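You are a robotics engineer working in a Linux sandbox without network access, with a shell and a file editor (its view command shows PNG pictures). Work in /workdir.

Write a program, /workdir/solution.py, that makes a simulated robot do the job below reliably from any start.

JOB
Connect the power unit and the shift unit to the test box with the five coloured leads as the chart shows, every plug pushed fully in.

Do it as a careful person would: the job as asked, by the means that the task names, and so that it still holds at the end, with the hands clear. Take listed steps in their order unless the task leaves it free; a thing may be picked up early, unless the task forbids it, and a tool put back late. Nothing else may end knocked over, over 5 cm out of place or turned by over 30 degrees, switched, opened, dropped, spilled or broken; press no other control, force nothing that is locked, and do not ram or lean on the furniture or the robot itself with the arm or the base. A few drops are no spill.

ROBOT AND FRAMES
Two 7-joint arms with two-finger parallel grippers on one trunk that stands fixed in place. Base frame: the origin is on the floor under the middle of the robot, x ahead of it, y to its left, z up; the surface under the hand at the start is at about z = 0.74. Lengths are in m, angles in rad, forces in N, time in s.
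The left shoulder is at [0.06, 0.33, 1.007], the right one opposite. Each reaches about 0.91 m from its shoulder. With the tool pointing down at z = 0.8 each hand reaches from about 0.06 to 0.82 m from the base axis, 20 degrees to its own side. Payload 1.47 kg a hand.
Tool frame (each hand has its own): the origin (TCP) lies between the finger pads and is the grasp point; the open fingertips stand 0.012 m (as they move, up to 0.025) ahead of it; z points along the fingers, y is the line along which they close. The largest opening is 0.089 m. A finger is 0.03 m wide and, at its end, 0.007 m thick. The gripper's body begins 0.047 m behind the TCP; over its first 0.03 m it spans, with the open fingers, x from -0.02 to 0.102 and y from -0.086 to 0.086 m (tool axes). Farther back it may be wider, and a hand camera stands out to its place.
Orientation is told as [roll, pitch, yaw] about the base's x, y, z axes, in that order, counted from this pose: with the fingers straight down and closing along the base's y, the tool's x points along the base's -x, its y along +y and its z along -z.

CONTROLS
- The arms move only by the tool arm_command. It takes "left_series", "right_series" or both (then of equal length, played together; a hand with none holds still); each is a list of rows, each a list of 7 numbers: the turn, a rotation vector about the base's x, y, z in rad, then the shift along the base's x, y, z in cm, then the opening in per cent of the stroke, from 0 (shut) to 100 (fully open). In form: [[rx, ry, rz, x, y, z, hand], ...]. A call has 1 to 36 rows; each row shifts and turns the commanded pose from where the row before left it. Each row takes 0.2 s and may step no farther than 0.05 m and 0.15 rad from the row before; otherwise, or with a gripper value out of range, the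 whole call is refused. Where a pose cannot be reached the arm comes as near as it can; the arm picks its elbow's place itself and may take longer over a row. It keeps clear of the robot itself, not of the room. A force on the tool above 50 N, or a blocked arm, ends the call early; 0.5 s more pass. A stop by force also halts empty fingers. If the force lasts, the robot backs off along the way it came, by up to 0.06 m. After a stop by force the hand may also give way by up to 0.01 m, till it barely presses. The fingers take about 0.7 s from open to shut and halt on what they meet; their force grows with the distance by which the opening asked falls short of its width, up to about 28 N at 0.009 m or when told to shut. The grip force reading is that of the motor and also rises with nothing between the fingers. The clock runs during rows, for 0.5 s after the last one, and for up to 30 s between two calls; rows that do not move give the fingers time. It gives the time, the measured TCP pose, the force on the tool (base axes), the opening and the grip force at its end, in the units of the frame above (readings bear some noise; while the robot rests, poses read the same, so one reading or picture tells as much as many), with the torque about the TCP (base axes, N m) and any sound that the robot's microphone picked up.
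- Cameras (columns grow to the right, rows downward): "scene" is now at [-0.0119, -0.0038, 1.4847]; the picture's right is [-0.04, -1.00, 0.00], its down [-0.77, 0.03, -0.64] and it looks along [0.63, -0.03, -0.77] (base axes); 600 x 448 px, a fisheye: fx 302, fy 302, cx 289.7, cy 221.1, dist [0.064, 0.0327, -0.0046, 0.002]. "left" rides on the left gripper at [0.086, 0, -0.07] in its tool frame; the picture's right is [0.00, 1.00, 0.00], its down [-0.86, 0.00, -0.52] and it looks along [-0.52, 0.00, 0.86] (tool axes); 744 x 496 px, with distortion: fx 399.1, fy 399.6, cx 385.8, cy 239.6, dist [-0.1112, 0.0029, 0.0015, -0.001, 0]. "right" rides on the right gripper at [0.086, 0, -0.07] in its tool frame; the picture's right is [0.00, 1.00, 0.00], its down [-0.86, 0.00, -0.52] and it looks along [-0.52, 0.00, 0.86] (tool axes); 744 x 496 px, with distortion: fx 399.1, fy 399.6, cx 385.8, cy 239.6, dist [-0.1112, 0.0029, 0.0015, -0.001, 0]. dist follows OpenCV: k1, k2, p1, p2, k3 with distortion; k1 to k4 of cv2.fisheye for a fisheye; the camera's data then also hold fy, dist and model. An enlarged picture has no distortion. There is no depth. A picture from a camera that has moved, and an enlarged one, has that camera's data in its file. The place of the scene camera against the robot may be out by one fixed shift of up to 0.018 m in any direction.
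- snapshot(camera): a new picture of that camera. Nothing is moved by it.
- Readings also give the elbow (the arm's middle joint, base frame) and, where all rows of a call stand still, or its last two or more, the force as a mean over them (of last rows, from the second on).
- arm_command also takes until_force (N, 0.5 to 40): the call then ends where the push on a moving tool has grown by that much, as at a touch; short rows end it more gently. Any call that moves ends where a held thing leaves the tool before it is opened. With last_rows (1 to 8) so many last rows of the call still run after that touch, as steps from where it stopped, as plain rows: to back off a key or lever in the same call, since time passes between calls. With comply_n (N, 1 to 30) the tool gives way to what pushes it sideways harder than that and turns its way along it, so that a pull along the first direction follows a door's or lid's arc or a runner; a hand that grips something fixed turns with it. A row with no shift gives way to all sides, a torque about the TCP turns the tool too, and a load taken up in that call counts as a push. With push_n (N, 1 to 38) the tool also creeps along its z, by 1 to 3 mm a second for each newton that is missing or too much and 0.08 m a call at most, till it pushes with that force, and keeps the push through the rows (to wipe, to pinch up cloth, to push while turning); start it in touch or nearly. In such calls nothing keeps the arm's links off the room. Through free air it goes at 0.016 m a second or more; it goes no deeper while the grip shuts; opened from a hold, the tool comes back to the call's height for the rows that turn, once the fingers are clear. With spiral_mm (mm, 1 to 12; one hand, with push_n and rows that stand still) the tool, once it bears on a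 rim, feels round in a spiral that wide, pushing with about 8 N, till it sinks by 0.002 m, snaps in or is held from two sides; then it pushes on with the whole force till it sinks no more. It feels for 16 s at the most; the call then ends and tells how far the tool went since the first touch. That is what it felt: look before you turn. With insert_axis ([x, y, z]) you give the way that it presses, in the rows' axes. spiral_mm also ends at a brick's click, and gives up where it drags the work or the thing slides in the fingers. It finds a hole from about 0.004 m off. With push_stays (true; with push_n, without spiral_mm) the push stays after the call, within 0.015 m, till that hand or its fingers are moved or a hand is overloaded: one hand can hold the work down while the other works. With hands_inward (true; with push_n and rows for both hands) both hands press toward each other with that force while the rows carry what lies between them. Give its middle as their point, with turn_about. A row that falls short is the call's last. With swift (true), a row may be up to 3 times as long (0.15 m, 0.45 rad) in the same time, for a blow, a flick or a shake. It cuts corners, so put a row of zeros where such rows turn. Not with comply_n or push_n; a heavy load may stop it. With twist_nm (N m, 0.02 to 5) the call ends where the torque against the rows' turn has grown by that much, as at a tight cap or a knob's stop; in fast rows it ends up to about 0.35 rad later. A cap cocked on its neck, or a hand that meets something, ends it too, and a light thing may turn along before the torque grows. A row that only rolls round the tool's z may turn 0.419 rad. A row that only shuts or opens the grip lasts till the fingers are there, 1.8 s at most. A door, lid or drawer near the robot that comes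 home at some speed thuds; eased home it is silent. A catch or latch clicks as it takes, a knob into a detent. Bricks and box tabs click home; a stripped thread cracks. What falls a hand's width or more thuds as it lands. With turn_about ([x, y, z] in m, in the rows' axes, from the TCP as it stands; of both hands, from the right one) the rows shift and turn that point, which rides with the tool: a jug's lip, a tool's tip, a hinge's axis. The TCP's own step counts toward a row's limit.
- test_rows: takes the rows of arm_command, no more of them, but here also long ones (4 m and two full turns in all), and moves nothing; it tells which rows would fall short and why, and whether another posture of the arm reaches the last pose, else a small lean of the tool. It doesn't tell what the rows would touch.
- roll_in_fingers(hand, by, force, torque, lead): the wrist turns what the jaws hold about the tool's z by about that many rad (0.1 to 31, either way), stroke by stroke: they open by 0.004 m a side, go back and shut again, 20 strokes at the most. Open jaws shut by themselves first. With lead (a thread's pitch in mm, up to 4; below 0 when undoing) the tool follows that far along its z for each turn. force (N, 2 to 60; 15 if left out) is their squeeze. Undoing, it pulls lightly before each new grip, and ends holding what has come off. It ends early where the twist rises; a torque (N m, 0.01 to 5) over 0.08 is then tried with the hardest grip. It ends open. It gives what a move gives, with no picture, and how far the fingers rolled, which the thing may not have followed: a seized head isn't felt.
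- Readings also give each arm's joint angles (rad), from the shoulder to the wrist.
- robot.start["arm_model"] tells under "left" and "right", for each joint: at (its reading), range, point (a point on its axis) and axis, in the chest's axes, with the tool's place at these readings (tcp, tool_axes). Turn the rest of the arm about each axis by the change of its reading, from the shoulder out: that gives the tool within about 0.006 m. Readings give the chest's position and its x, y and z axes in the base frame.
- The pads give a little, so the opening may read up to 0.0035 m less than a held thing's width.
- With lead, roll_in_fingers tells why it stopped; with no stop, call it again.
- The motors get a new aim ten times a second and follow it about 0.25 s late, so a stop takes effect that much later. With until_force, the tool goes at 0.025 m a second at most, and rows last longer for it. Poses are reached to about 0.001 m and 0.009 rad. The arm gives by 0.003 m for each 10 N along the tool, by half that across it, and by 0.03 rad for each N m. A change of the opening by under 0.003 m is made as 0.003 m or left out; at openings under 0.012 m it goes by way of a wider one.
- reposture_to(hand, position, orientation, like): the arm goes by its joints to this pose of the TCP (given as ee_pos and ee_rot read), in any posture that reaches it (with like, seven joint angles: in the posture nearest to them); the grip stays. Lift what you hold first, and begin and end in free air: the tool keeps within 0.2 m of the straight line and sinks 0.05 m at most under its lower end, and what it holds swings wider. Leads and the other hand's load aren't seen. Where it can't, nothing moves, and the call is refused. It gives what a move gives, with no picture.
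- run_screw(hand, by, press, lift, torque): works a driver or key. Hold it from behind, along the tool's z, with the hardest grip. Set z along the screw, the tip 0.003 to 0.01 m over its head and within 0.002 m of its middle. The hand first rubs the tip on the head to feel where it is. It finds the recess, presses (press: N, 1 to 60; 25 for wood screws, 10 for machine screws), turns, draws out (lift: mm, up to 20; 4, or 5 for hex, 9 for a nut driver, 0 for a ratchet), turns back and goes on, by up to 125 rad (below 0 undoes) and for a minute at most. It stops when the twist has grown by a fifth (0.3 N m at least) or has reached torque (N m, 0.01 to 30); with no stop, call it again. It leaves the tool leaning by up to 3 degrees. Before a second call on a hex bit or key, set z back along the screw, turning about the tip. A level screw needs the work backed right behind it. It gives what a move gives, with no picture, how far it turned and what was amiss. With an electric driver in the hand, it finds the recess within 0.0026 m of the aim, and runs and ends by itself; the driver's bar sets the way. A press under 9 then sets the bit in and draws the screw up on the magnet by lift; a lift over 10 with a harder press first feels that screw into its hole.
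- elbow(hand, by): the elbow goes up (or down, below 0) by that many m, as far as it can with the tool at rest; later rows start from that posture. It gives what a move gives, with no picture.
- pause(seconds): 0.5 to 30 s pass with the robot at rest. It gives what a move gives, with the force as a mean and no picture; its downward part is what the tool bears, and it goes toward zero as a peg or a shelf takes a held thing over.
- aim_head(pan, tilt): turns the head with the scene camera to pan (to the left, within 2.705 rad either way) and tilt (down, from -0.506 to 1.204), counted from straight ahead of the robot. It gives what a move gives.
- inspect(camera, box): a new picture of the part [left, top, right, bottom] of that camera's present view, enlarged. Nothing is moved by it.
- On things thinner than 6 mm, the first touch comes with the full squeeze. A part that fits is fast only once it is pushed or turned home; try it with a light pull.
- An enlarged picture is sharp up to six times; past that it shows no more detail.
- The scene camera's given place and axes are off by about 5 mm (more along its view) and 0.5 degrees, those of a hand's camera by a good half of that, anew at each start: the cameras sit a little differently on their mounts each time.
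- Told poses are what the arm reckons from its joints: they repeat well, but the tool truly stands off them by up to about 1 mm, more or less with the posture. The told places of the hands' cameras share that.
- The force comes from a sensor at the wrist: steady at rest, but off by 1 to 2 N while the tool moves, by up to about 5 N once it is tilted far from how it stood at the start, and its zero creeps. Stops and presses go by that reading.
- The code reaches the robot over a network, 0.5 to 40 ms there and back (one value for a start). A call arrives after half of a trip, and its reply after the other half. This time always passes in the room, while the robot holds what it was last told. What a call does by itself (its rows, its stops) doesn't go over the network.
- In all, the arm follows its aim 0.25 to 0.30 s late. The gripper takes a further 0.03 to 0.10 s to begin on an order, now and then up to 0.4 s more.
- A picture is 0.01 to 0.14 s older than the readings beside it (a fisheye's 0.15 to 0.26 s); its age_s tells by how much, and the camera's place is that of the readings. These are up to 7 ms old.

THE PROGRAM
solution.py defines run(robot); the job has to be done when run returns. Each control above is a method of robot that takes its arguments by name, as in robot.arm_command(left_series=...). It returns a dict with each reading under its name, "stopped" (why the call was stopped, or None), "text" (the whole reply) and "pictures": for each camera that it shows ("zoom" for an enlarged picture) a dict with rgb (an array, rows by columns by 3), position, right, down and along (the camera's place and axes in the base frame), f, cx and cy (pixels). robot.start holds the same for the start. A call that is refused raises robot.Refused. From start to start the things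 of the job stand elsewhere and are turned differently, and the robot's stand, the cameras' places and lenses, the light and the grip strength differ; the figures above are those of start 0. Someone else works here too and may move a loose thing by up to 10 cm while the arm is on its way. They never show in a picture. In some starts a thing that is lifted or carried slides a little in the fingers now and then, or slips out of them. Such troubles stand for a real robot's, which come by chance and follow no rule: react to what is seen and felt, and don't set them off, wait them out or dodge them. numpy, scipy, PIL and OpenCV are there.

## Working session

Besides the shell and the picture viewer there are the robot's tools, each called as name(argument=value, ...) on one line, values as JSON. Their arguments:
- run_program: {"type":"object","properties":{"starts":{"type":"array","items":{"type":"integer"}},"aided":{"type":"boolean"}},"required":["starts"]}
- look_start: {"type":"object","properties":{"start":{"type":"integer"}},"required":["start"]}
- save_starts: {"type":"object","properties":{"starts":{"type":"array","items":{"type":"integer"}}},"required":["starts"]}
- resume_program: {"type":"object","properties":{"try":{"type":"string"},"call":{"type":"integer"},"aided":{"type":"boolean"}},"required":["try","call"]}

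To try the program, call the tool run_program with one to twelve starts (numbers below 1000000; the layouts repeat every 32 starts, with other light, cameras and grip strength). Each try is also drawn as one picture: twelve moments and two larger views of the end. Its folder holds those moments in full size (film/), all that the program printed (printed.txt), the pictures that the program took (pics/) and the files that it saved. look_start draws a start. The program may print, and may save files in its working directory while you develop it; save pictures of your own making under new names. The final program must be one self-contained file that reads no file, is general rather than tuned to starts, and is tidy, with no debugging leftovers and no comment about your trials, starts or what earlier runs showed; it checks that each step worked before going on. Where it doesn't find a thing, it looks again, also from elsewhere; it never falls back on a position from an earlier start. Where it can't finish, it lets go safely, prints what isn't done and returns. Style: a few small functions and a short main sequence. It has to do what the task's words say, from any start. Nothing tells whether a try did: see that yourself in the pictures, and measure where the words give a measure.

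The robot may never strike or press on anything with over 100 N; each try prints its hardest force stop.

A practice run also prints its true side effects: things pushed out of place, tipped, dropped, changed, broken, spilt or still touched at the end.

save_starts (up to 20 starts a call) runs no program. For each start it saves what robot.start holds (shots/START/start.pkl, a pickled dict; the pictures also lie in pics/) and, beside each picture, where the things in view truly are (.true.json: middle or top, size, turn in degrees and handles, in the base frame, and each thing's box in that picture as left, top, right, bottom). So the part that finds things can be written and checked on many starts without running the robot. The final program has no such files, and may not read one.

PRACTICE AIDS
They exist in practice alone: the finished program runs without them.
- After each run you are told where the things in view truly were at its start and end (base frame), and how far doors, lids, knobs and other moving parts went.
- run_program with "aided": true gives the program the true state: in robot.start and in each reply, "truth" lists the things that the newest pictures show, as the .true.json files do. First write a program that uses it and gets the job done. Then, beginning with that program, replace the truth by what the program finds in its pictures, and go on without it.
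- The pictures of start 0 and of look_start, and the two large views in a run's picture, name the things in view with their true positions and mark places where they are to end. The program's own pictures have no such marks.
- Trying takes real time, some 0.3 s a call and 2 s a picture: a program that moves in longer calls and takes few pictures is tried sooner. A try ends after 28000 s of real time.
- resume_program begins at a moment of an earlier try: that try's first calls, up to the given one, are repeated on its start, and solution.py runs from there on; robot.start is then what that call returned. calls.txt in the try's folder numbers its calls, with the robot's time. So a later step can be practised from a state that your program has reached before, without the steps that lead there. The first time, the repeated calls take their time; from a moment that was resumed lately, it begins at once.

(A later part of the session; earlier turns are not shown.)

```bash
cd /workdir && ls && wc -l src/* && cat src/10_base.py src/50_plan.py
```

```text
__pycache__
brief.py
build.sh
cache.pkl
core.py
dbg.py
dev_tail.py
lib0.py
main_keep.txt
peeks.pkl
pics
prep.py
runs
shots
sol.py
solution.py
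src
start0
t1.py
t2.py
t3.py
t4.py
t5.py
t6.py
t7.py
t8.py
tools.py
view
  199 src/10_base.py
  120 src/20_panel.py
   76 src/30_chart.py
  156 src/40_plugs.py
  213 src/50_plan.py
  178 src/60_hands.py
   37 src/90_main.py
  979 total
"""Connect the power unit and the shift unit to the test box as the chart shows."""
from collections import Counter, namedtuple
from functools import lru_cache

import cv2
import numpy as np
from scipy.optimize import least_squares, linear_sum_assignment, minimize
from scipy.spatial.distance import cdist
from scipy.spatial.transform import Rotation

BENCH = 0.74
UP = np.array([0.0, 0.0, 1.0])
SIDES = {"left": 1, "right": -1}
STROKE = 0.0888                               # opening of the fingers at 100 per cent
REACH = 0.025                                 # fingertips ahead of the TCP, nearly shut
BODY = np.array([0.036, 0.018, 0.014])        # a plug's body: length, width, height
TIP = 0.030                                   # from the middle of the body to the end of the nose
CABLE = 0.36                                  # length of a lead between its plugs
SOCKET_HEIGHT = 0.042
FINGERS = 0.026                               # opening with which the fingers straddle a plug
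CARRY = BENCH + 0.10                          # height of the TCP that clears the plugs in their sockets
HOVER = BENCH + 0.16
COLOURS = {"red": (0.9, 0.2, 0.2), "yellow": (1.0, 0.85, 0.15), "blue": (0.15, 0.4, 0.9),
           "white": (1.0, 1.0, 1.0), "black": (0.15, 0.15, 0.15)}


class Trouble(Exception):
    """The job cannot go on."""


# ---------------------------------------------------------------- geometry

def turn(yaw, pitch=0.0):
    """Axes with x along the heading."""
    return Rotation.from_euler("yz", [pitch, yaw]).as_matrix()


def tool_axes(yaw, pitch=0.0):
    return turn(yaw, pitch) * [-1, 1, -1]


def wrapped(angle):
    return (angle + np.pi) % (2 * np.pi) - np.pi


def lattice(*ranges):
    """All combinations of the given x, y and z values, as an array of points."""
    return np.stack(np.meshgrid(*map(np.atleast_1d, ranges), indexing="ij"), -1)


def ramp(values, middle, half):
    """A soft step from 0 to 1."""
    return np.clip((values - middle) / (2 * half) + 0.5, 0, 1)


def span(half, step):
    return np.arange(-round(half / step), round(half / step) + 1) * step


class Frame:
    """A place with a heading: x ahead, y to the left, z up."""

    def __init__(self, place, yaw):
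        self.place, self.yaw = np.array(place, float), float(yaw)

    def world(self, local):
        return self.place + np.asarray(local, float) @ turn(self.yaw).T

    def local(self, points):
        return (points - self.place) @ turn(self.yaw)

    def shifted(self, *local):
        return Frame(self.world(local), self.yaw)


class View:
    """An enlarged (undistorted) picture with its camera."""

    def __init__(self, picture):
        self.rgb = picture["rgb"].astype(np.float32)
        self.told = np.array(picture["position"]), np.column_stack(
            [picture["right"], picture["down"], picture["along"]])
        self.f, self.middle = picture["f"], np.array([picture["cx"], picture["cy"]])
        self.correct(np.zeros(6))

    def correct(self, mount):
        """Apply the error of the camera's mount: a shift and a turn in its own axes."""
        place, axes = self.told
        self.place = place + axes @ mount[:3]
        self.axes = axes @ Rotation.from_rotvec(mount[3:]).as_matrix()
        return self

    def pixels(self, points):
        local = (points - self.place) @ self.axes
        return self.middle + self.f * local[..., :2] / np.maximum(local[..., 2:], 1e-6)

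    def on_level(self, pixels, z):
        rays = np.insert((pixels - self.middle) / self.f, 2, 1.0, axis=-1) @ self.axes.T
        return self.place + rays * (z - self.place[2]) / rays[..., 2:]

    def sample(self, image, points, outside=0.0):
        at = self.pixels(points).astype(np.float32)
        flat = at.reshape(len(at), -1, 2)
        values = cv2.remap(image, flat, None, cv2.INTER_LINEAR, borderValue=(outside,) * 4)
        return values.reshape(at.shape[:-1] + image.shape[2:])


# ---------------------------------------------------------------- the robot

class Hand:
    """One arm with its gripper and its camera."""

    def __init__(self, robot, side):
        self.robot, self.side, self.sign = robot, side, SIDES[side]
        self.opening, self.mount, self.heard = STROKE, np.zeros(6), []
        self.read(robot.start)
        self.lens = lens = robot.start["pictures"][side]
        self.eye = (lens["position"] - self.place) @ self.axes
        self.eye_axes = self.axes.T @ np.column_stack([lens["right"], lens["down"], lens["along"]])

    def read(self, reply):
        self.place = np.array(reply[self.side + "_ee_pos"])
        self.axes = Rotation.from_euler("xyz", reply[self.side + "_ee_rot"]).as_matrix() * [-1, 1, -1]
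        self.width, self.force = reply[self.side + "_grip_width"], np.array(reply[self.side + "_force"])
        self.stopped = reply["stopped"]
        self.heard += [line for line in reply["text"].splitlines() if line.startswith("heard")]

    def row(self, rotation=(0, 0, 0), shift=(0, 0, 0)):
        return [*map(float, rotation), *(100 * float(v) for v in shift), 100 * self.opening / STROKE]

    def rows(self, poses, step=0.045):
        rows, (place, axes) = [], (self.place, self.axes)
        for new_place, new_axes in poses:
            shift, rotation = new_place - place, Rotation.from_matrix(new_axes @ axes.T).as_rotvec()
            count = int(max(np.linalg.norm(shift) / step, np.linalg.norm(rotation) / 0.14)) + 1
            rows += [self.row(rotation / count, shift / count)] * count
            place, axes = new_place, new_axes
        return rows

    def play(self, rows, **options):
        """Run the rows; false if they were stopped."""
        for first in range(0, len(rows), 36):
            self.read(self.robot.arm_command(**{self.side + "_series": rows[first:first + 36]}, **options))
            if self.stopped:
                return False
        return True

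    def go(self, *poses, step=0.045, **options):
        """Go through the poses and settle; false if the last one is not reached."""
        done = self.play(self.rows(poses, step) + [self.row()], **options)
        place, axes = poses[-1]
        astray = Rotation.from_matrix(axes @ self.axes.T).magnitude()
        return done and np.linalg.norm(place - self.place) < 0.004 and astray < 0.04

    def reaches(self, *poses):
        rows = self.rows(poses, step=0.5)
        return len(rows) <= 36 and "every row is in reach" in self.robot.test_rows(**{self.side + "_series": rows})["text"]

    def shift(self, by, **options):
        return self.go((self.place + by, self.axes), **options)

    def grip(self, opening):
        self.opening = opening
        self.play([self.row()] * 2)

    def aimed(self, target, distance, yaw, pitch, slant=0.0):
        """The pose from which the camera sees the target, slant away from its middle."""
        axes = tool_axes(yaw, pitch)
        sight = self.eye_axes @ [0, np.sin(slant), np.cos(slant)]
        return target - axes @ (self.eye + distance * sight), axes

    def look(self, points):
        """A picture that holds the points, as large as may be."""
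        local = ((points.reshape(-1, 3) - self.place) @ self.axes - self.eye) @ self.eye_axes
        flat = np.clip(local[:, :2] / np.maximum(local[:, 2:], 1e-3), -1.3, 1.3)
        flat *= 1 + self.lens["dist"][0] * np.minimum((flat ** 2).sum(1, keepdims=True), 2)
        pixels = flat * self.lens["f"] + [self.lens["cx"], self.lens["cy"]]
        size = np.array(self.lens["rgb"].shape[1::-1])
        low, high = np.clip(pixels.min(0), 0, size - 60), np.clip(pixels.max(0), 60, size)
        reply = self.robot.inspect(camera=self.side, box=[int(v) for v in (*low, *high)])
        return View(reply["pictures"]["zoom"]).correct(self.mount)

    def step_aside(self):
        self.opening = STROKE if self.place[2] > BENCH + 0.15 else self.opening
        rest = np.array([0.30, 0.48 * self.sign, BENCH + 0.27])
        above = np.array([*self.place[:2], max(self.place[2], BENCH + 0.2)])
        self.go((above, self.axes), (rest, tool_axes(0)))


def head_view(robot, target, half_angle):
    """Turn the head to the target and enlarge what lies round it."""
    lens = robot.start["pictures"]["scene"]
    way = target - lens["position"]
    robot.aim_head(pan=float(np.arctan2(way[1], way[0])), tilt=float(np.arctan2(-way[2], np.hypot(*way[:2]))))
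    robot.pause(seconds=0.5)
    half = lens["f"] * half_angle
    box = [lens["cx"] - half, lens["cy"] - half, lens["cx"] + half, lens["cy"] + half]
    return View(robot.inspect(camera="scene", box=[int(v) for v in box])["pictures"]["zoom"])


# ---------------------------------------------------------------- what lies where

class Job:
    """The hands, the sockets, and the leads as they were last seen."""

    def __init__(self, hands, panel, wiring):
        self.hands, self.panel, self.wiring = hands, panel, wiring
        self.filled, self.proud, self.loose, self.cables = set(), {}, [], {}
        self.setbacks, self.misses = Counter(), []

    def open_sockets(self, colour):
        return [socket for socket, its in self.wiring.items() if its == colour and socket not in self.filled]

    def plugs(self):
        return self.loose + [seated(self.wiring[socket], socket) for socket in self.filled]

    def socket_for(self, plug):
        """The left plug of a lead goes to its left socket."""
        mates = [other for other in self.loose if other.colour == plug.colour and other is not plug]
        sockets = sorted(self.open_sockets(plug.colour), key=lambda socket: socket.place[1])
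        if mates:
            return sockets[int(plug.place[1] > mates[0].place[1])]
        return min(sockets, key=lambda socket: np.linalg.norm(socket.place - plug.place))

    def cable(self, sight, colour, grid):
        """Points of a lead's cable over a grid on the bench; it hangs higher near its sockets."""
        ends = [socket.place for socket in self.filled if self.wiring[socket] == colour]
        away = np.min([np.linalg.norm(grid - end, axis=-1) for end in ends], axis=0, initial=1) if ends else 1
        heights = np.interp(away, [0.07, 0.16], [SOCKET_HEIGHT, 0.022 if len(ends) == 2 else 0.004])
        return sight.cable(colour, grid + np.multiply.outer(heights, UP))

    def on_bench(self, view, grid):
        sight = Sight(view, grid[::3, ::3])
        sight.erase_beyond(self.panel.shifted(-0.003, 0, 0.01))
        for socket in self.filled:
            sight.erase(seated(self.wiring[socket], socket))
        return sight

    def check_sockets(self, hand):
        """See which sockets on this hand's side hold their plug, and which plugs stand proud."""
        sockets = [socket for socket in self.wiring if (self.panel.local(socket.place)[1] + 0.02) * hand.sign > 0]
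        near = np.array([socket.world(lattice([-0.07, 0.01], [-0.03, 0.03], 0)) for socket in sockets])
        sight = Sight(hand.look(near), self.panel.world(lattice(np.arange(-0.1, 0, 0.005), span(0.4, 0.005), 0)[:, :, 0]))
        sight.erase_beyond(self.panel.shifted(0, 0, SOCKET_HEIGHT + BODY[2] / 2))
        for socket in sockets:
            home = seated(self.wiring[socket], socket)
            plug, rating = polish(sight.judge(home), home, FLAT)
            gap, aside, _ = -home.frame.local(plug.place)
            if socket in self.filled: print('   check', plug.colour, round(1000 * gap, 1), round(1000 * aside, 1), round(rating, 2), truth_of(home))  # DEBUG
            self.proud.pop(socket, None)
            if rating < (0.1 if socket in self.filled else 0.45) or gap > 0.013 or abs(aside) > 0.009:
                self.filled.discard(socket)
            else:
                self.filled.add(socket)
                if gap > 0.002:
                    self.proud[socket] = plug

    def find_loose(self, sights):
        matches = [match for sight, grid in sights for colour in COLOURS if self.open_sockets(colour)
                   for match in sight.find_all(colour, grid)]
        self.loose = []
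        for plug, rating in sorted(matches, key=lambda match: -match[1]):
            mates = [other for other in self.loose if other.colour == plug.colour]
            apart = all(np.linalg.norm(other.place - plug.place) > 0.014 for other in mates)
            if rating > 0.25 and apart and len(mates) < len(self.open_sockets(plug.colour)):
                self.loose.append(plug)
                print('   loose', plug.colour, self.panel.local(plug.place)[:2], round(np.degrees(plug.frame.yaw)), round(rating, 2), truth_of(plug))  # DEBUG
                for sight, _ in sights:
                    sight.erase(plug)

    def survey(self, back=0.0, out=0.0):
        """Look at sockets, plugs and cables, with each hand above its half of the bench."""
        sights = []
        for hand in self.hands:
            hand.opening = STROKE
            hand.go(hand.aimed(self.panel.world([-0.01 - back, (0.16 + out) * hand.sign, 0]), 0.34, self.panel.yaw, 0.3))
        for hand in self.hands if not (back or out) else ():
            self.check_sockets(hand)
        for hand in self.hands:
            grid = self.panel.world(lattice(np.arange(-0.30, -0.012, 0.002), hand.sign * np.arange(-0.02, 0.56, 0.002), 0)[:, :, 0])
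            sights.append((self.on_bench(hand.look(grid[::5, ::5]), grid), grid))
        self.find_loose(sights)
        self.cables = {colour: np.vstack([self.cable(sight, colour, grid) for sight, grid in sights]) for colour in COLOURS}

    def lost(self):
        return len(self.wiring) - len(self.filled) - len(self.loose)


# ---------------------------------------------------------------- what comes next

def finger_reach(points, opening=FINGERS):
    """How far the fingers stand out from their middle, at the height of each point."""
    return opening / 2 + np.interp(points[:, 2] - BENCH, [0.015, 0.02, 0.038, 0.044], [0.009, 0.014, 0.014, 0.018])


def crowding(plug, points):
    """From 0 where the points leave the plug free to be taken, to 1 where they cover it."""
    if len(points) < 3:
        return 0.0
    spine = plug.world(lattice([-0.014, -0.005, 0.004], 0, 0)[:, 0, 0])
    gaps = cdist(spine[:, :2], points[:, :2]).min(0) - finger_reach(points)
    return float(ramp(-np.sort(gaps)[2], -0.003, 0.016) ** 2)


def course(one, other):
    """How a lead will roughly lie between two plugs, from the first one on."""
    t = np.linspace(0, 1, 80)[:, None]
    weights = [1, 3, 3, 1] * t ** np.arange(4) * (1 - t) ** np.arange(3, -1, -1)
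    for arm in np.arange(0.04, 0.3, 0.01):
        ends = [[-0.028, 0, 0], [-0.028 - arm, 0, 0]]
        curve = weights @ np.vstack([one.world(ends), other.world(ends[::-1])])
        if np.linalg.norm(np.diff(curve, axis=0), axis=1).sum() > CABLE:
            break
    return np.vstack([one.outline(), curve[:-16] - 0.06 * (t * (1 - t))[:-16] * UP])


def next_plug(job):
    """The first plug of the order in which the leads will be least in the way."""
    loose, plugs = job.loose, job.plugs()
    homes = {plug: seated(plug.colour, job.socket_for(plug)) for plug in loose}

    @lru_cache(None)
    def hindrance(plug, colour, moved):
        lead = [homes[end] if end in moved else end for end in plugs if end.colour == colour and end is not plug]
        parts = [np.zeros((0, 3))] + [end.outline() for end in lead]
        if colour == plug.colour and lead and lead[0] in loose:
            return crowding(plug, parts[1]) + np.linalg.norm(homes[plug].place - plug.place)
        if colour == plug.colour:
            parts += [course(end, plug) for end in lead]
        elif moved and len(lead) == 2:
            parts += [course(*lead), course(*lead[::-1])]
        else:
            parts.append(job.cables[colour])
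        return crowding(plug, np.vstack(parts))

    @lru_cache(None)
    def effort(moved):
        options = []
        for k, plug in enumerate(loose):
            if plug not in moved:
                cost = sum(hindrance(plug, colour, frozenset(end for end in moved if end.colour == colour)) for colour in COLOURS)
                cost += 0.02 * sum(count == 1 for count in Counter(end.colour for end in moved).values())
                options.append((cost + effort(moved | {plug})[0] + (0 if moved else 0.2 * job.setbacks[plug.colour]), k))
        return min(options, default=(0.0, None))

    print('   effort', effort(frozenset()))  # DEBUG
    return loose[effort(frozenset())[1]]


def gripper_clears(job, grasp):
    return job.panel.local(grasp.world([[0.02, 0.058, 0], [0.02, -0.058, 0]]))[:, 0].max() < -0.002


def surroundings(job, sight, plug, tail, grid):
    """Points of the other plugs, and of all cables but the plug's own tail."""
    others = [other for other in job.plugs() if other.colour != plug.colour or np.linalg.norm(other.place - plug.place) > 0.012]
    cables = [job.cable(sight, colour, grid) for colour in COLOURS if colour not in (plug.colour, "black")]
    sight.erase(plug, 0.001)
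    own = sight.cable(plug.colour, grid + 0.004 * UP)
    for points in [own] + [job.cable(sight, "black", grid)] * (plug.colour != "black"):
        cables.append(points[cdist(points[:, :2], [frame.place[:2] for frame in tail]).min(1) > 0.006])
    return np.vstack([np.zeros((0, 3))] + [other.outline() for other in others]), np.vstack(cables)


Grasp = namedtuple("Grasp", "frame opening height on_body snared fit_to_insert")


def plan_grasp(job, plug, tail, solid, cables):
    """The best grasp along the plug or its tail, or None."""
    def under_fingers(points, frame, opening):
        along, aside, _ = abs(frame.local(points)).T
        hit = (along < 0.0165) & (aside < finger_reach(points, opening))
        return aside[hit], points[hit, 2] > BENCH + 0.009

    spots = [(plug.frame.shifted(along, aside, 0), FINGERS, -0.02 < along <= 0, 800 * abs(along + 0.005) + 4000 * abs(aside))
             for along in np.arange(-0.025, 0.02, 0.004) for aside in (0, -0.002, 0.002)]
    spots += [(frame, 0.016, False, 15 + 2 * k) for k, frame in enumerate(tail[2:])]
    options = []
    for frame, opening, fit, cost in spots:
        if not gripper_clears(job, frame) or len(under_fingers(solid, frame, opening)[0]):
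            continue
        aside, raised = under_fingers(cables, frame, opening)
        on_body = opening == FINGERS
        caught = (aside < np.where(raised | (not on_body), opening / 2 + 0.003, 0.008)).sum()
        snared, height = caught > 3, (0.002 if len(aside) < 4 else 0.0055) if on_body else 0.0003
        cost += 60 * (snared or not fit) + caught + (0.1 + 0.3 * raised).sum()
        cost += 40 * sum(np.linalg.norm(frame.place[:2] - miss[:2]) < 0.005 for miss in job.misses)
        options.append((cost, Grasp(frame, opening, height, on_body, snared, fit and not snared)))
    cost, grasp = min(options, key=lambda option: option[0], default=(0, None))
    print('   grasp', grasp and (round(cost), *(1000 * plug.frame.local(grasp.frame.place)[:2]).round().tolist(), grasp.height, 'ok' if grasp.fit_to_insert else 'MOVE snared' if grasp.snared else 'MOVE'), len(tail))  # DEBUG
    return grasp


def free_spot(job, plug, grasp, yaw, dragged):
    """A place nearby where the plug can be taken more easily."""
    solid = np.vstack([np.zeros((0, 3))] + [other.outline() for other in job.plugs() if np.linalg.norm(other.place - plug.place) > 0.012])
    cables = np.vstack([points for colour, points in job.cables.items() if colour != plug.colour])
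    mates = [other.place for other in job.plugs() if other.colour == plug.colour]
    options = []
    for shift in lattice(span(0.1, 0.0125), span(0.1, 0.0125), 0).reshape(-1, 3):
        spot, way = lying(plug.colour, plug.place + shift, yaw), np.linalg.norm(shift)
        depth = -job.panel.local(spot.place)[0]
        if not 0.06 < depth < 0.22 or cdist([spot.place], mates).max() > 0.3:
            continue
        cost = crowding(spot, solid) + crowding(spot, cables) + 2 * way + 4 * max(depth - 0.14, 0)
        if dragged:
            path = grasp.frame.place[:2] + np.outer(np.linspace(0.2, 1, 9), shift[:2])
            cost += 3 * (cdist(path, solid[:, :2]).min(0) < finger_reach(solid) - 0.004).any() + 2 * (way < 0.025)
            cost += 0.003 * (cdist(path, cables[:, :2]).min(0) < 0.015).sum()
            cost += 3 * (not grasp.on_body and shift @ turn(grasp.frame.yaw)[:, 0] > -0.4 * way)
        options.append((cost, spot))
    return min(options, key=lambda option: option[0], default=(0, plug))[1]
```

```bash
cd /workdir && cat src/60_hands.py src/90_main.py build.sh dev_tail.py brief.py
```

```text
# ---------------------------------------------------------------- handling a plug

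class Hold:
    """How a plug sits in a hand."""

    def __init__(self, hand, plug):
        self.hand, self.colour, self.width = hand, plug.colour, hand.width
        self.offset, self.turned = (plug.place - hand.place) @ hand.axes, hand.axes.T @ plug.axes

    def plug(self):
        return Plug(self.colour, self.hand.place + self.hand.axes @ self.offset, self.hand.axes @ self.turned)

    def pose(self, plug):
        """The pose of the hand that gives the held plug this one's pose."""
        axes = plug.axes @ self.turned.T
        return plug.place - axes @ self.offset, axes

    def kept(self):
        return abs(self.hand.width - self.width) < 0.002

    def straight(self):
        plug = self.plug()
        return self.kept() and sits_straight(self.hand.look(plug.world(lattice([-0.045, 0.045], [-0.025, 0.025], [-0.015, 0.015]))), plug)


def raised(pose, height):
    return np.array([*pose[0][:2], height]), pose[1]


def choose_hand(job, plug, socket):
    """A hand that reaches the plug, and whether it takes it back to front; the other hand makes way."""
    lean = plug.place[1] + socket.place[1] + 0.2 * plug.frame.yaw
    hands = sorted(job.hands, key=lambda hand: -hand.sign * lean)
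    for flip in (0, np.pi):
        for hand, other in (hands, hands[::-1]):
            other.step_aside()
            pose = plug.place + 0.02 * UP, tool_axes(plug.frame.yaw + flip)
            if hand.reaches(raised(pose, HOVER), pose):
                return hand, flip
    return None, 0


def close_look(job, hand, plug, flip):
    """Look at the plug from above and plan the grasp; gives the plug as seen and the grasp, or None."""
    hand.opening = FINGERS
    hand.go(raised((plug.place, tool_axes(plug.frame.yaw + flip)), HOVER))
    grid = plug.frame.world(lattice(np.arange(-0.11, 0.06, 0.0015), span(0.07, 0.0015), -BODY[2] / 2)[:, :, 0])
    sight = job.on_bench(hand.look(grid[::4, ::4]), grid)
    found, rating = polish(sight.judge(plug), plug, FLAT)
    print('   close', (1000 * plug.frame.local(found.place)[:2]).round(1), round(np.degrees(found.frame.yaw - plug.frame.yaw), 1), round(rating, 2), truth_of(found))  # DEBUG
    if rating < 0.25 or np.linalg.norm(found.place - plug.place) > 0.008:
        return plug, None
    tail = sight.tail(found)
    return found, plan_grasp(job, found, tail, *surroundings(job, sight, found, tail, grid))


def take(hand, grasp, flip=0):
    """Lower the fingers and shut them; false if they land on something."""
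    hand.opening = grasp.opening
    pose = grasp.frame.place, tool_axes(grasp.frame.yaw + flip)
    hand.go(raised(pose, BENCH + REACH + 0.06))
    hand.go(raised(pose, BENCH + REACH + grasp.height), until_force=3.5)
    print('   down', round(hand.place[2] - BENCH - REACH, 4), hand.stopped)  # DEBUG
    if hand.place[2] > BENCH + REACH + grasp.height + 0.005:
        return False
    hand.grip(0)
    print('   width', hand.width)  # DEBUG
    return hand.width > 0.002


def let_go(hand):
    """Open the fingers a little and draw them back."""
    hand.grip(max(hand.width + 0.008, 0.016) if hand.opening == 0 else hand.opening)
    clear = hand.place - 0.04 * hand.axes[:, 2]
    upright = tool_axes(np.arctan2(-hand.axes[1, 0], -hand.axes[0, 0]))
    hand.go((clear, hand.axes), raised((clear, upright), HOVER), step=0.025)


def carry(hold, plug, height=CARRY):
    """Bring the held plug over the others to this pose; false if it snags or is lost."""
    hand, pose = hold.hand, hold.pose(plug)
    arrived = hand.go(raised((hand.place, hand.axes), height), raised(pose, height), pose, until_force=5)
    if not arrived: print('   carry', hand.stopped, hand.place, pose[0], hand.width)  # DEBUG
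    return arrived and hold.kept()


def put_down(hold, spot, height=CARRY):
    """Lay the plug down at the spot, or short of it if something holds it back."""
    hand = hold.hand
    print('   park', spot.place[:2], round(np.degrees(spot.frame.yaw)), round(height - BENCH, 3))  # DEBUG
    if hold.kept() and not carry(hold, spot, height) and hold.kept() and hand.place[2] > hold.pose(spot)[0][2] + 0.015:
        hand.go(raised((hand.place, hand.axes), hold.pose(spot)[0][2]), until_force=3.5)


def roll_over(hold, spot):
    """Tip a plug that lies on its edge far enough for it to fall flat."""
    hand = hold.hand
    print('   roll')  # DEBUG
    if carry(hold, spot.moved(0.02 * UP)):
        tipped = spot.moved(0.02 * UP, -0.85 * hand.sign * spot.axes[:, 0])
        hand.go(hold.pose(tipped), until_force=5)
        hand.shift(-0.025 * UP, until_force=3)
        hand.shift(0.003 * UP)


def push_home(hold, home):
    """Feel for the hole and push; true once the plug is in at full depth."""
    hand = hold.hand
    hand.heard = []
    for force in (22, 28, 32):
        hand.play([hand.row()] * 2, push_n=force, spiral_mm=4, insert_axis=home.axes[:, 0].tolist(),
                  turn_about=(hold.plug().world([TIP, 0, 0]) - hand.place).tolist())
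        gap, snapped = -home.frame.local(hold.plug().place)[0], any("snap" in sound for sound in hand.heard)
        print('   pushed', force, (1000 * home.frame.local(hold.plug().place)).round(1), hand.heard, hand.width, hand.stopped)  # DEBUG
        if snapped or gap > 0.008 or not hold.kept():
            break
    return snapped


def insert(hold, socket):
    """Carry the plug to the socket and push it in; else it ends clear of the socket, still held."""
    hand, home = hold.hand, seated(hold.colour, socket)
    ahead = home.axes[:, 0]
    hand.go(raised((hand.place - 0.008 * ahead, hand.axes), CARRY), until_force=5)
    if not (hold.straight() and carry(hold, home.moved(-0.024 * ahead)) and hold.straight()):
        return False
    hand.go(hold.pose(home.moved(-0.014 * ahead)), until_force=5)
    if push_home(hold, home):
        return True
    hand.shift(-0.025 * ahead, step=0.005)
    return False


def advance(job, plug):
    """Plug it in if it can be taken well, else bring it to lie better; true if it is in."""
    socket = job.socket_for(plug)
    hand, flip = choose_hand(job, plug, socket)
    print('PLUG', plug.colour, hand and hand.side, job.panel.local(plug.place)[:2], round(np.degrees(plug.frame.yaw)), '->', round(job.panel.local(socket.place)[1], 3), REC.n, 'FLIP' if flip else '')  # DEBUG
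    plug, grasp = close_look(job, hand, plug, flip) if hand else (plug, None)
    if grasp is None:
        return False
    done = False
    if take(hand, grasp, flip):
        aside = plug.frame.local(hand.place)[1] if grasp.on_body else 0
        hold = Hold(hand, plug.moved(aside * plug.axes[:, 1]))
        yaw = plug.frame.yaw - np.clip(plug.frame.yaw, -0.9, 0.9) * (abs(plug.frame.yaw) > 0.6)
        if grasp.snared or not grasp.on_body:
            put_down(hold, free_spot(job, plug, grasp, plug.frame.yaw, True), hand.place[2] + 0.002)
        elif abs(hand.width - BODY[2]) < 0.0015:
            roll_over(hold, free_spot(job, plug, grasp, yaw, False))
        elif abs(hand.width - BODY[1]) < 0.0015:
            done = grasp.fit_to_insert and not flip and insert(hold, socket)
            if not done:
                put_down(hold, free_spot(job, plug, grasp, yaw, False))
    let_go(hand)
    if done:
        job.filled.add(socket)
    else:
        job.misses.append(grasp.frame.place)
    return done


def reseat(job, socket):
    """Take a plug that stands proud of its socket and push it home."""
    plug, home = job.proud[socket], seated(job.wiring[socket], socket)
    hand, _ = choose_hand(job, home, socket)
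    print('PLUG reseat', plug.colour, REC.n)  # DEBUG
    plug = home.moved(home.frame.local(plug.place)[0] * home.axes[:, 0])
    grasp = Grasp(plug.frame.shifted(-0.006, 0, 0), 0.032, SOCKET_HEIGHT - 0.005, True, False, True)
    hand.go(raised((plug.place, tool_axes(socket.yaw)), HOVER))
    if take(hand, grasp):
        hold = Hold(hand, plug)
        if not push_home(hold, home):
            hand.shift(-0.03 * home.axes[:, 0], step=0.005)
            if not insert(hold, socket):
                put_down(hold, free_spot(job, lying(plug.colour, socket.world([-0.08, 0, 0]), 0), grasp, socket.yaw, False))
    let_go(hand)

# ---------------------------------------------------------------- the job

def prepare(robot):
    """Find the sockets and read the chart."""
    hands = [Hand(robot, side) for side in SIDES]
    for hand in hands:
        hand.step_aside()
    boxes, places = survey_boxes(hands, find_test_box(robot))
    panel = Frame([*places[0].mean(0)[:2], BENCH], row_frame(np.concatenate(places)).yaw)
    sockets = [[Frame(place, panel.yaw) for place in box] for box in places]
    return Job(hands, panel, read_chart(robot, [box[0][1] for box in boxes], sockets))


def wire_up(job):
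    """Look, deal with one plug, and look again, until all are seen to be home."""
    for _ in range(30):
        job.survey()
        for back, out in ((0.08, 0.0), (0.04, 0.15), (0.02, -0.04)):
            if job.lost() and not job.loose:
                job.survey(back, out)
        if job.proud:
            reseat(job, next(iter(job.proud)))
        elif job.loose:
            plug = next_plug(job)
            if not advance(job, plug):
                job.setbacks[plug.colour] += 1
        else:
            return


def run(robot):
    job = prepare(robot)
    wire_up(job)
    print('! filled', len(job.filled), 'setbacks', dict(job.setbacks))
    for hand in job.hands:
        hand.step_aside()
#!/bin/bash
cd /workdir
cat src/[0-9]*.py > sol.py
if [ "$1" = final ]; then grep -v '# DEBUG$' sol.py > solution.py; else cat sol.py dev_tail.py > solution.py; fi
python3 -c "import solution"

# ======== development wrapper
import pickle as _pickle, time as _time, traceback as _tb
class _Rec:
    def __init__(s, robot):
        s._r=robot; s.start=robot.start; s.Refused=robot.Refused; s.log=[]; s.n=0
        s.truth=robot.start.get('truth')
    def __getattr__(s,name):
        f=getattr(s._r,name)
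        def call(**kw):
            s.n+=1
            r=f(**kw)
            if r.get('truth'): s.truth=r['truth']
            q=dict(r); q['pictures']={c:{k:v for k,v in p.items() if k!='rgb'} for c,p in r['pictures'].items()}
            s.log.append((name,kw,q))
            return r
        return call
_run=run
def run(robot):
    global REC
    np.set_printoptions(precision=4,suppress=True,linewidth=200)
    REC=rec=_Rec(robot)
    import io,sys
    out=sys.stdout; f=open('log.txt','w'); sys.stdout=f
    t=_time.process_time()
    try: _run(rec)
    except Exception:
        _tb.print_exc(file=f); _tb.print_exc(file=out)
    finally:
        print('cpu',_time.process_time()-t)
        sys.stdout=out; f.close()
        _pickle.dump((robot.start,rec.log),open('rec.pkl','wb'))
        print(''.join(l for l in open('log.txt') if l.startswith('!'))[-600:])
def truth_of(plug):
    ts=[t for t in (REC.truth or []) if t['name']==plug.colour+' plug']
    if not ts: return ''
    mid=plug.world([0.006,0,0])
    t=min(ts,key=lambda t:np.linalg.norm(mid-t['centre']))
    return 'truth d=%s dyaw=%.0f tilt=%s'%(np.round(1000*(np.array(t['centre'])-mid)@plug.axes,1),np.degrees(wrapped(np.radians(t['yaw']+90)-plug.frame.yaw)),t.get('tilt'))
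def restore(robot,d):
    import sys; sys.path.insert(0,'/workdir')
    from tools import Replay
    job=prepare(Replay('/workdir/runs/'+d))
    for h in job.hands: h.robot=robot; h.read(robot.start); h.opening=h.width if h.width>0.025 else 0
    return job
import sys,re,glob
# one line per attempt, only for attempts with something unusual
for d in sorted(glob.glob('runs/%s_*'%sys.argv[1])):
    if len(sys.argv)>2 and d.split('start')[1] not in sys.argv[2:]: continue
    txt=open(d+'/log.txt').read(); print('==',d); last=None
    for k,b in enumerate(txt.split('PLUG ')[1:]):
        L=[l.strip() for l in b.splitlines() if not re.match(r'\s*(loose|effort|cpu|!)',l)]
        def odd(l):
            m=re.search(r'truth d=\[(.*?)\] dyaw=(\S+) tilt=(\d+)',l)
            if m and (max(abs(float(x)) for x in m[1].split())>2.4 or abs(float(m[2]))>3 or abs(int(m[3])-90)>2): return True
            if l.startswith('grasp'): return 'None' in l
            if l.startswith('down'): return 'None' not in l
            if l.startswith('width'): return abs(float(l.split()[1])-0.018)>0.0006
            if l.startswith('pushed'): return 'snap' not in l
            return not l.startswith(('peek','close','fit','check'))
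        O=[l for l in L[1:] if odd(l)]
        key=L[0][:18]
        if O and key!=last:
            O=[re.sub(r'(\d\.\d{4})\d+',r'\1',re.sub(r"stopped in row \d+ \(\w+ hand\): |; the commanded pose is now the measured one|\['heard: snap'\]$",'',l))[:110] for l in O]
            print(k,re.sub(r'(\d\.\d{3})\d+',r'\1',L[0]),'|',' | '.join(O))
        last=key
```

```bash
cd /workdir && cat src/40_plugs.py
```

```text
# ---------------------------------------------------------------- finding plugs

def cone(*sections):
    """Points round the x axis, for each section given as (x, radius)."""
    angles = np.arange(8) * np.pi / 4
    return np.array([[x, radius * np.cos(a), radius * np.sin(a)] for x, radius in sections for a in angles])


class Plug:
    """A plug, with the middle of its body as origin and its nose along x."""

    SHELL = lattice(*np.outer(BODY / 2, [-1, 1])).reshape(-1, 3)
    NOSE = lattice([0.018, TIP], [-0.0057, 0.0057], [-0.0038, 0.0038]).reshape(-1, 3)
    BOOT = cone((-0.018, 0.0045), (-0.028, 0.003))
    TAIL = cone((-0.028, 0.0023), (-0.045, 0.0023))
    BESIDE_TAIL = lattice([-0.048, -0.030], [-0.011, 0.011], 0).reshape(-1, 3)

    def __init__(self, colour, place, axes):
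        self.colour, self.place, self.axes = colour, np.array(place, float), axes
        self.frame = Frame(place, np.arctan2(axes[1, 0], axes[0, 0]))

    def world(self, local):
        return self.place + np.asarray(local) @ self.axes.T

    def outline(self):
        """Points that cover the plug as seen from above; in a socket, also the stiff start of its cable."""
        top = lattice(span(0.018, 0.003), [-0.009, 0, 0.009], 0.007).reshape(-1, 3)
        stiff = lattice(np.arange(-0.06, -0.028, 0.004), 0, 0).reshape(-1, 3)
        return self.world(np.vstack([top, self.NOSE, self.BOOT] + [stiff] * int(self.place[2] > BENCH + 0.03)))

    def moved(self, shift=(0, 0, 0), rotation=(0, 0, 0)):
        """The plug shifted and turned in the base's axes."""
        return Plug(self.colour, self.place + shift, cv2.Rodrigues(np.array(rotation, float))[0] @ self.axes)


def lying(colour, place, yaw):
    return Plug(colour, [*place[:2], BENCH + BODY[2] / 2], turn(yaw))


def seated(colour, socket):
    return Plug(colour, socket.world([-BODY[0] / 2, 0, 0]), turn(socket.yaw))


class Sight:
    """A picture of the bench, sorted by the colours of the leads."""

    def __init__(self, view, mat_points):
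        redness, blueness, light = cv2.split(tints(view, mat_points))
        masks = {"red": ramp(redness, 0.6, 0.2), "yellow": ramp(-blueness, 0.35, 0.2), "blue": ramp(blueness, 0.38, 0.15)}
        plain = 1 - np.max(list(masks.values()), axis=0)
        grey = ramp(redness + blueness, 0.19, 0.08)
        masks["white"] = plain * np.maximum(grey * ramp(light, -0.1, 0.1), ramp(light, 0.35, 0.08))
        masks["black"] = plain * np.maximum(grey * ramp(-light, 0.1, 0.1), ramp(-light, 0.8, 0.12))
        self.view, self.masks = view, masks

    def draw(self, image, plug, parts, value, corner=(0, 0)):
        for part in parts:
            outline = cv2.convexHull(np.int32(np.clip(self.view.pixels(plug.world(part)) - corner, -9000, 9000) * 16))
            cv2.fillConvexPoly(image, outline, value, cv2.LINE_AA, 4)
        return image

    def keep(self, where):
        self.masks = {colour: mask * where for colour, mask in self.masks.items()}

    def erase(self, plug, margin=0.002):
        """Take a known plug out of the masks."""
        size = 2 * int(margin * self.view.f / np.linalg.norm(plug.place - self.view.place)) + 3
        shape = self.draw(np.zeros(self.view.rgb.shape[:2], np.uint8), plug, [Plug.SHELL, Plug.NOSE, Plug.BOOT], 255)
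        self.keep(cv2.dilate(shape, np.ones((size, size))) < 128)

    def erase_beyond(self, edge):
        """Take out of the masks what is seen beyond the y axis of this frame."""
        pixels = np.indices(self.view.rgb.shape[1::-1]).T
        self.keep(edge.local(self.view.on_level(pixels, edge.place[2]))[..., 0] < 0)

    def cable(self, colour, points):
        """Those points of a grid that a cable of this colour covers."""
        return points[cv2.blur(self.view.sample(self.masks[colour], points), (2, 2)) > 0.6]

    def tail(self, plug):
        """Frames along the cable behind a plug, 5 mm apart and heading for it."""
        frames, bends = [plug.frame.shifted(-0.028, 0, -0.004)], span(0.45, 0.15)
        for _ in range(12):
            onward = [Frame(frames[-1].place, frames[-1].yaw + bend) for bend in bends]
            ways = np.array([frame.world(lattice(-np.arange(0.002, 0.014, 0.002), [-0.001, 0.001], 0)).reshape(-1, 3) for frame in onward])
            seen = self.view.sample(self.masks[plug.colour], ways).mean(1) - 0.2 * abs(bends)
            if seen.max() < 0.25:
                break
            frames.append(onward[seen.argmax()].shifted(-0.005, 0, 0))
        return frames

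    def judge(self, near):
        """A function that rates poses near the given plug: 1 for a perfect match."""
        size = self.view.rgb.shape[1::-1]
        pixels = self.view.pixels(near.place + lattice([-0.05, 0.05], [-0.05, 0.05], [-0.01, 0.01])).reshape(-1, 2)
        low, high = (np.clip(corner, 0, size).astype(int) for corner in (pixels.min(0), pixels.max(0)))
        if (high - low).min() < 5:
            return lambda plug: -1.0
        masks = {colour: mask[low[1]:high[1], low[0]:high[0]] for colour, mask in self.masks.items()}
        anything = sum(masks.values())
        evidence = [1.4 * masks[colour] + 0.6 * anything - 1 for colour in (near.colour, "black")]
        evidence = cv2.merge(evidence + [-2 * masks[near.colour]]).ravel()

        def shape(plug):
            image = np.zeros((*anything.shape, 3), np.uint8)
            for part, channel in ((Plug.BESIDE_TAIL, 2), (Plug.TAIL, 0), (Plug.NOSE, 1), (Plug.SHELL, 0), (Plug.BOOT, 1)):
                self.draw(image, plug, [part], 255 * np.eye(3)[channel], low)
            return image.astype(np.float32)

        area = shape(near)[..., :2].sum() + 1
        return lambda plug: float(shape(plug).ravel() @ evidence / area)

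    def find(self, colour, place):
        """The best match of a plug lying at about this place, and its rating."""
        rate = self.judge(lying(colour, place, 0))
        yaws = np.arange(-np.pi, np.pi, np.pi / 12)
        best = yaws[np.argmax([rate(lying(colour, place, yaw)) for yaw in yaws])]
        return max((polish(rate, lying(colour, place, yaw), FLAT) for yaw in (best, best + np.pi)), key=lambda found: found[1])

    def find_all(self, colour, points):
        """Matches of plugs over a grid of points on the bench."""
        step = np.linalg.norm(points[0, 1] - points[0, 0])
        density = cv2.GaussianBlur(self.view.sample(self.masks[colour], points + 0.01 * UP), (0, 0), 0.007 / step)
        peaks = np.argwhere((density > 0.45) & (density == cv2.dilate(density, np.ones((int(0.02 / step),) * 2))))
        peaks = sorted(map(tuple, peaks), key=lambda peak: -density[peak])[:4]
        return [self.find(colour, points[peak]) for peak in peaks]


FLAT = np.array([[0.003, 0, 0, 0, 0, 0], [0, 0.003, 0, 0, 0, 0], [0, 0, 0, 0, 0, 0.15]])


def polish(rate, plug, freedoms):
    """The best rated pose that the plug reaches by its freedoms (shift and turn), and its rating."""
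    def pose(amounts):
        return plug.moved(*np.split(amounts @ freedoms, 2))

    simplex = np.vstack([np.zeros(len(freedoms)), np.eye(len(freedoms))])
    fit = minimize(lambda amounts: -rate(pose(amounts)), simplex[0], method="Nelder-Mead",
                   options={"initial_simplex": simplex, "xatol": 0.03, "fatol": 0.002})
    return pose(fit.x), -fit.fun


def sits_straight(view, plug):
    """Whether the cross edges of a held plug show where they should, rather than turned or shifted."""
    logs = np.log(cv2.blur(cv2.GaussianBlur(view.rgb, (0, 0), 2), (9, 1)) + 8)
    slope = np.sqrt(np.minimum(abs(cv2.Sobel(logs, cv2.CV_32F, 0, 1)).max(2), 0.27))
    sides, middle = [-0.0075, -0.0068, 0.0068, 0.0075], [-0.003, -0.001, 0.001, 0.003]
    edges = np.vstack([lattice(*edge).reshape(-1, 3) for edge in (
        (TIP, middle, 0.0036), (0.0177, sides + middle, 0.0067), (-0.0177, middle, 0.0067), (-0.0177, sides, -0.0067))])
    across, pitches, shifts = plug.axes[:, 1], span(0.45, 0.02), span(0.008, 0.0003)
    upward = np.cross(plug.place - view.place, across) / np.linalg.norm(plug.place - view.place)
    poses = np.array([plug.moved(rotation=pitch * across).world(edges) for pitch in pitches])
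    fits = view.sample(slope, poses[:, None] + shifts[:, None, None] * upward).mean(2)
    print('   fit', round(-np.degrees(pitches[fits.max(1).argmax()])), round(fits[abs(pitches) < 0.07][:, abs(shifts) < 0.003].max() / fits.max(), 2), truth_of(plug))  # DEBUG
    return fits[abs(pitches) < 0.07][:, abs(shifts) < 0.003].max() > 0.93 * fits.max()
```

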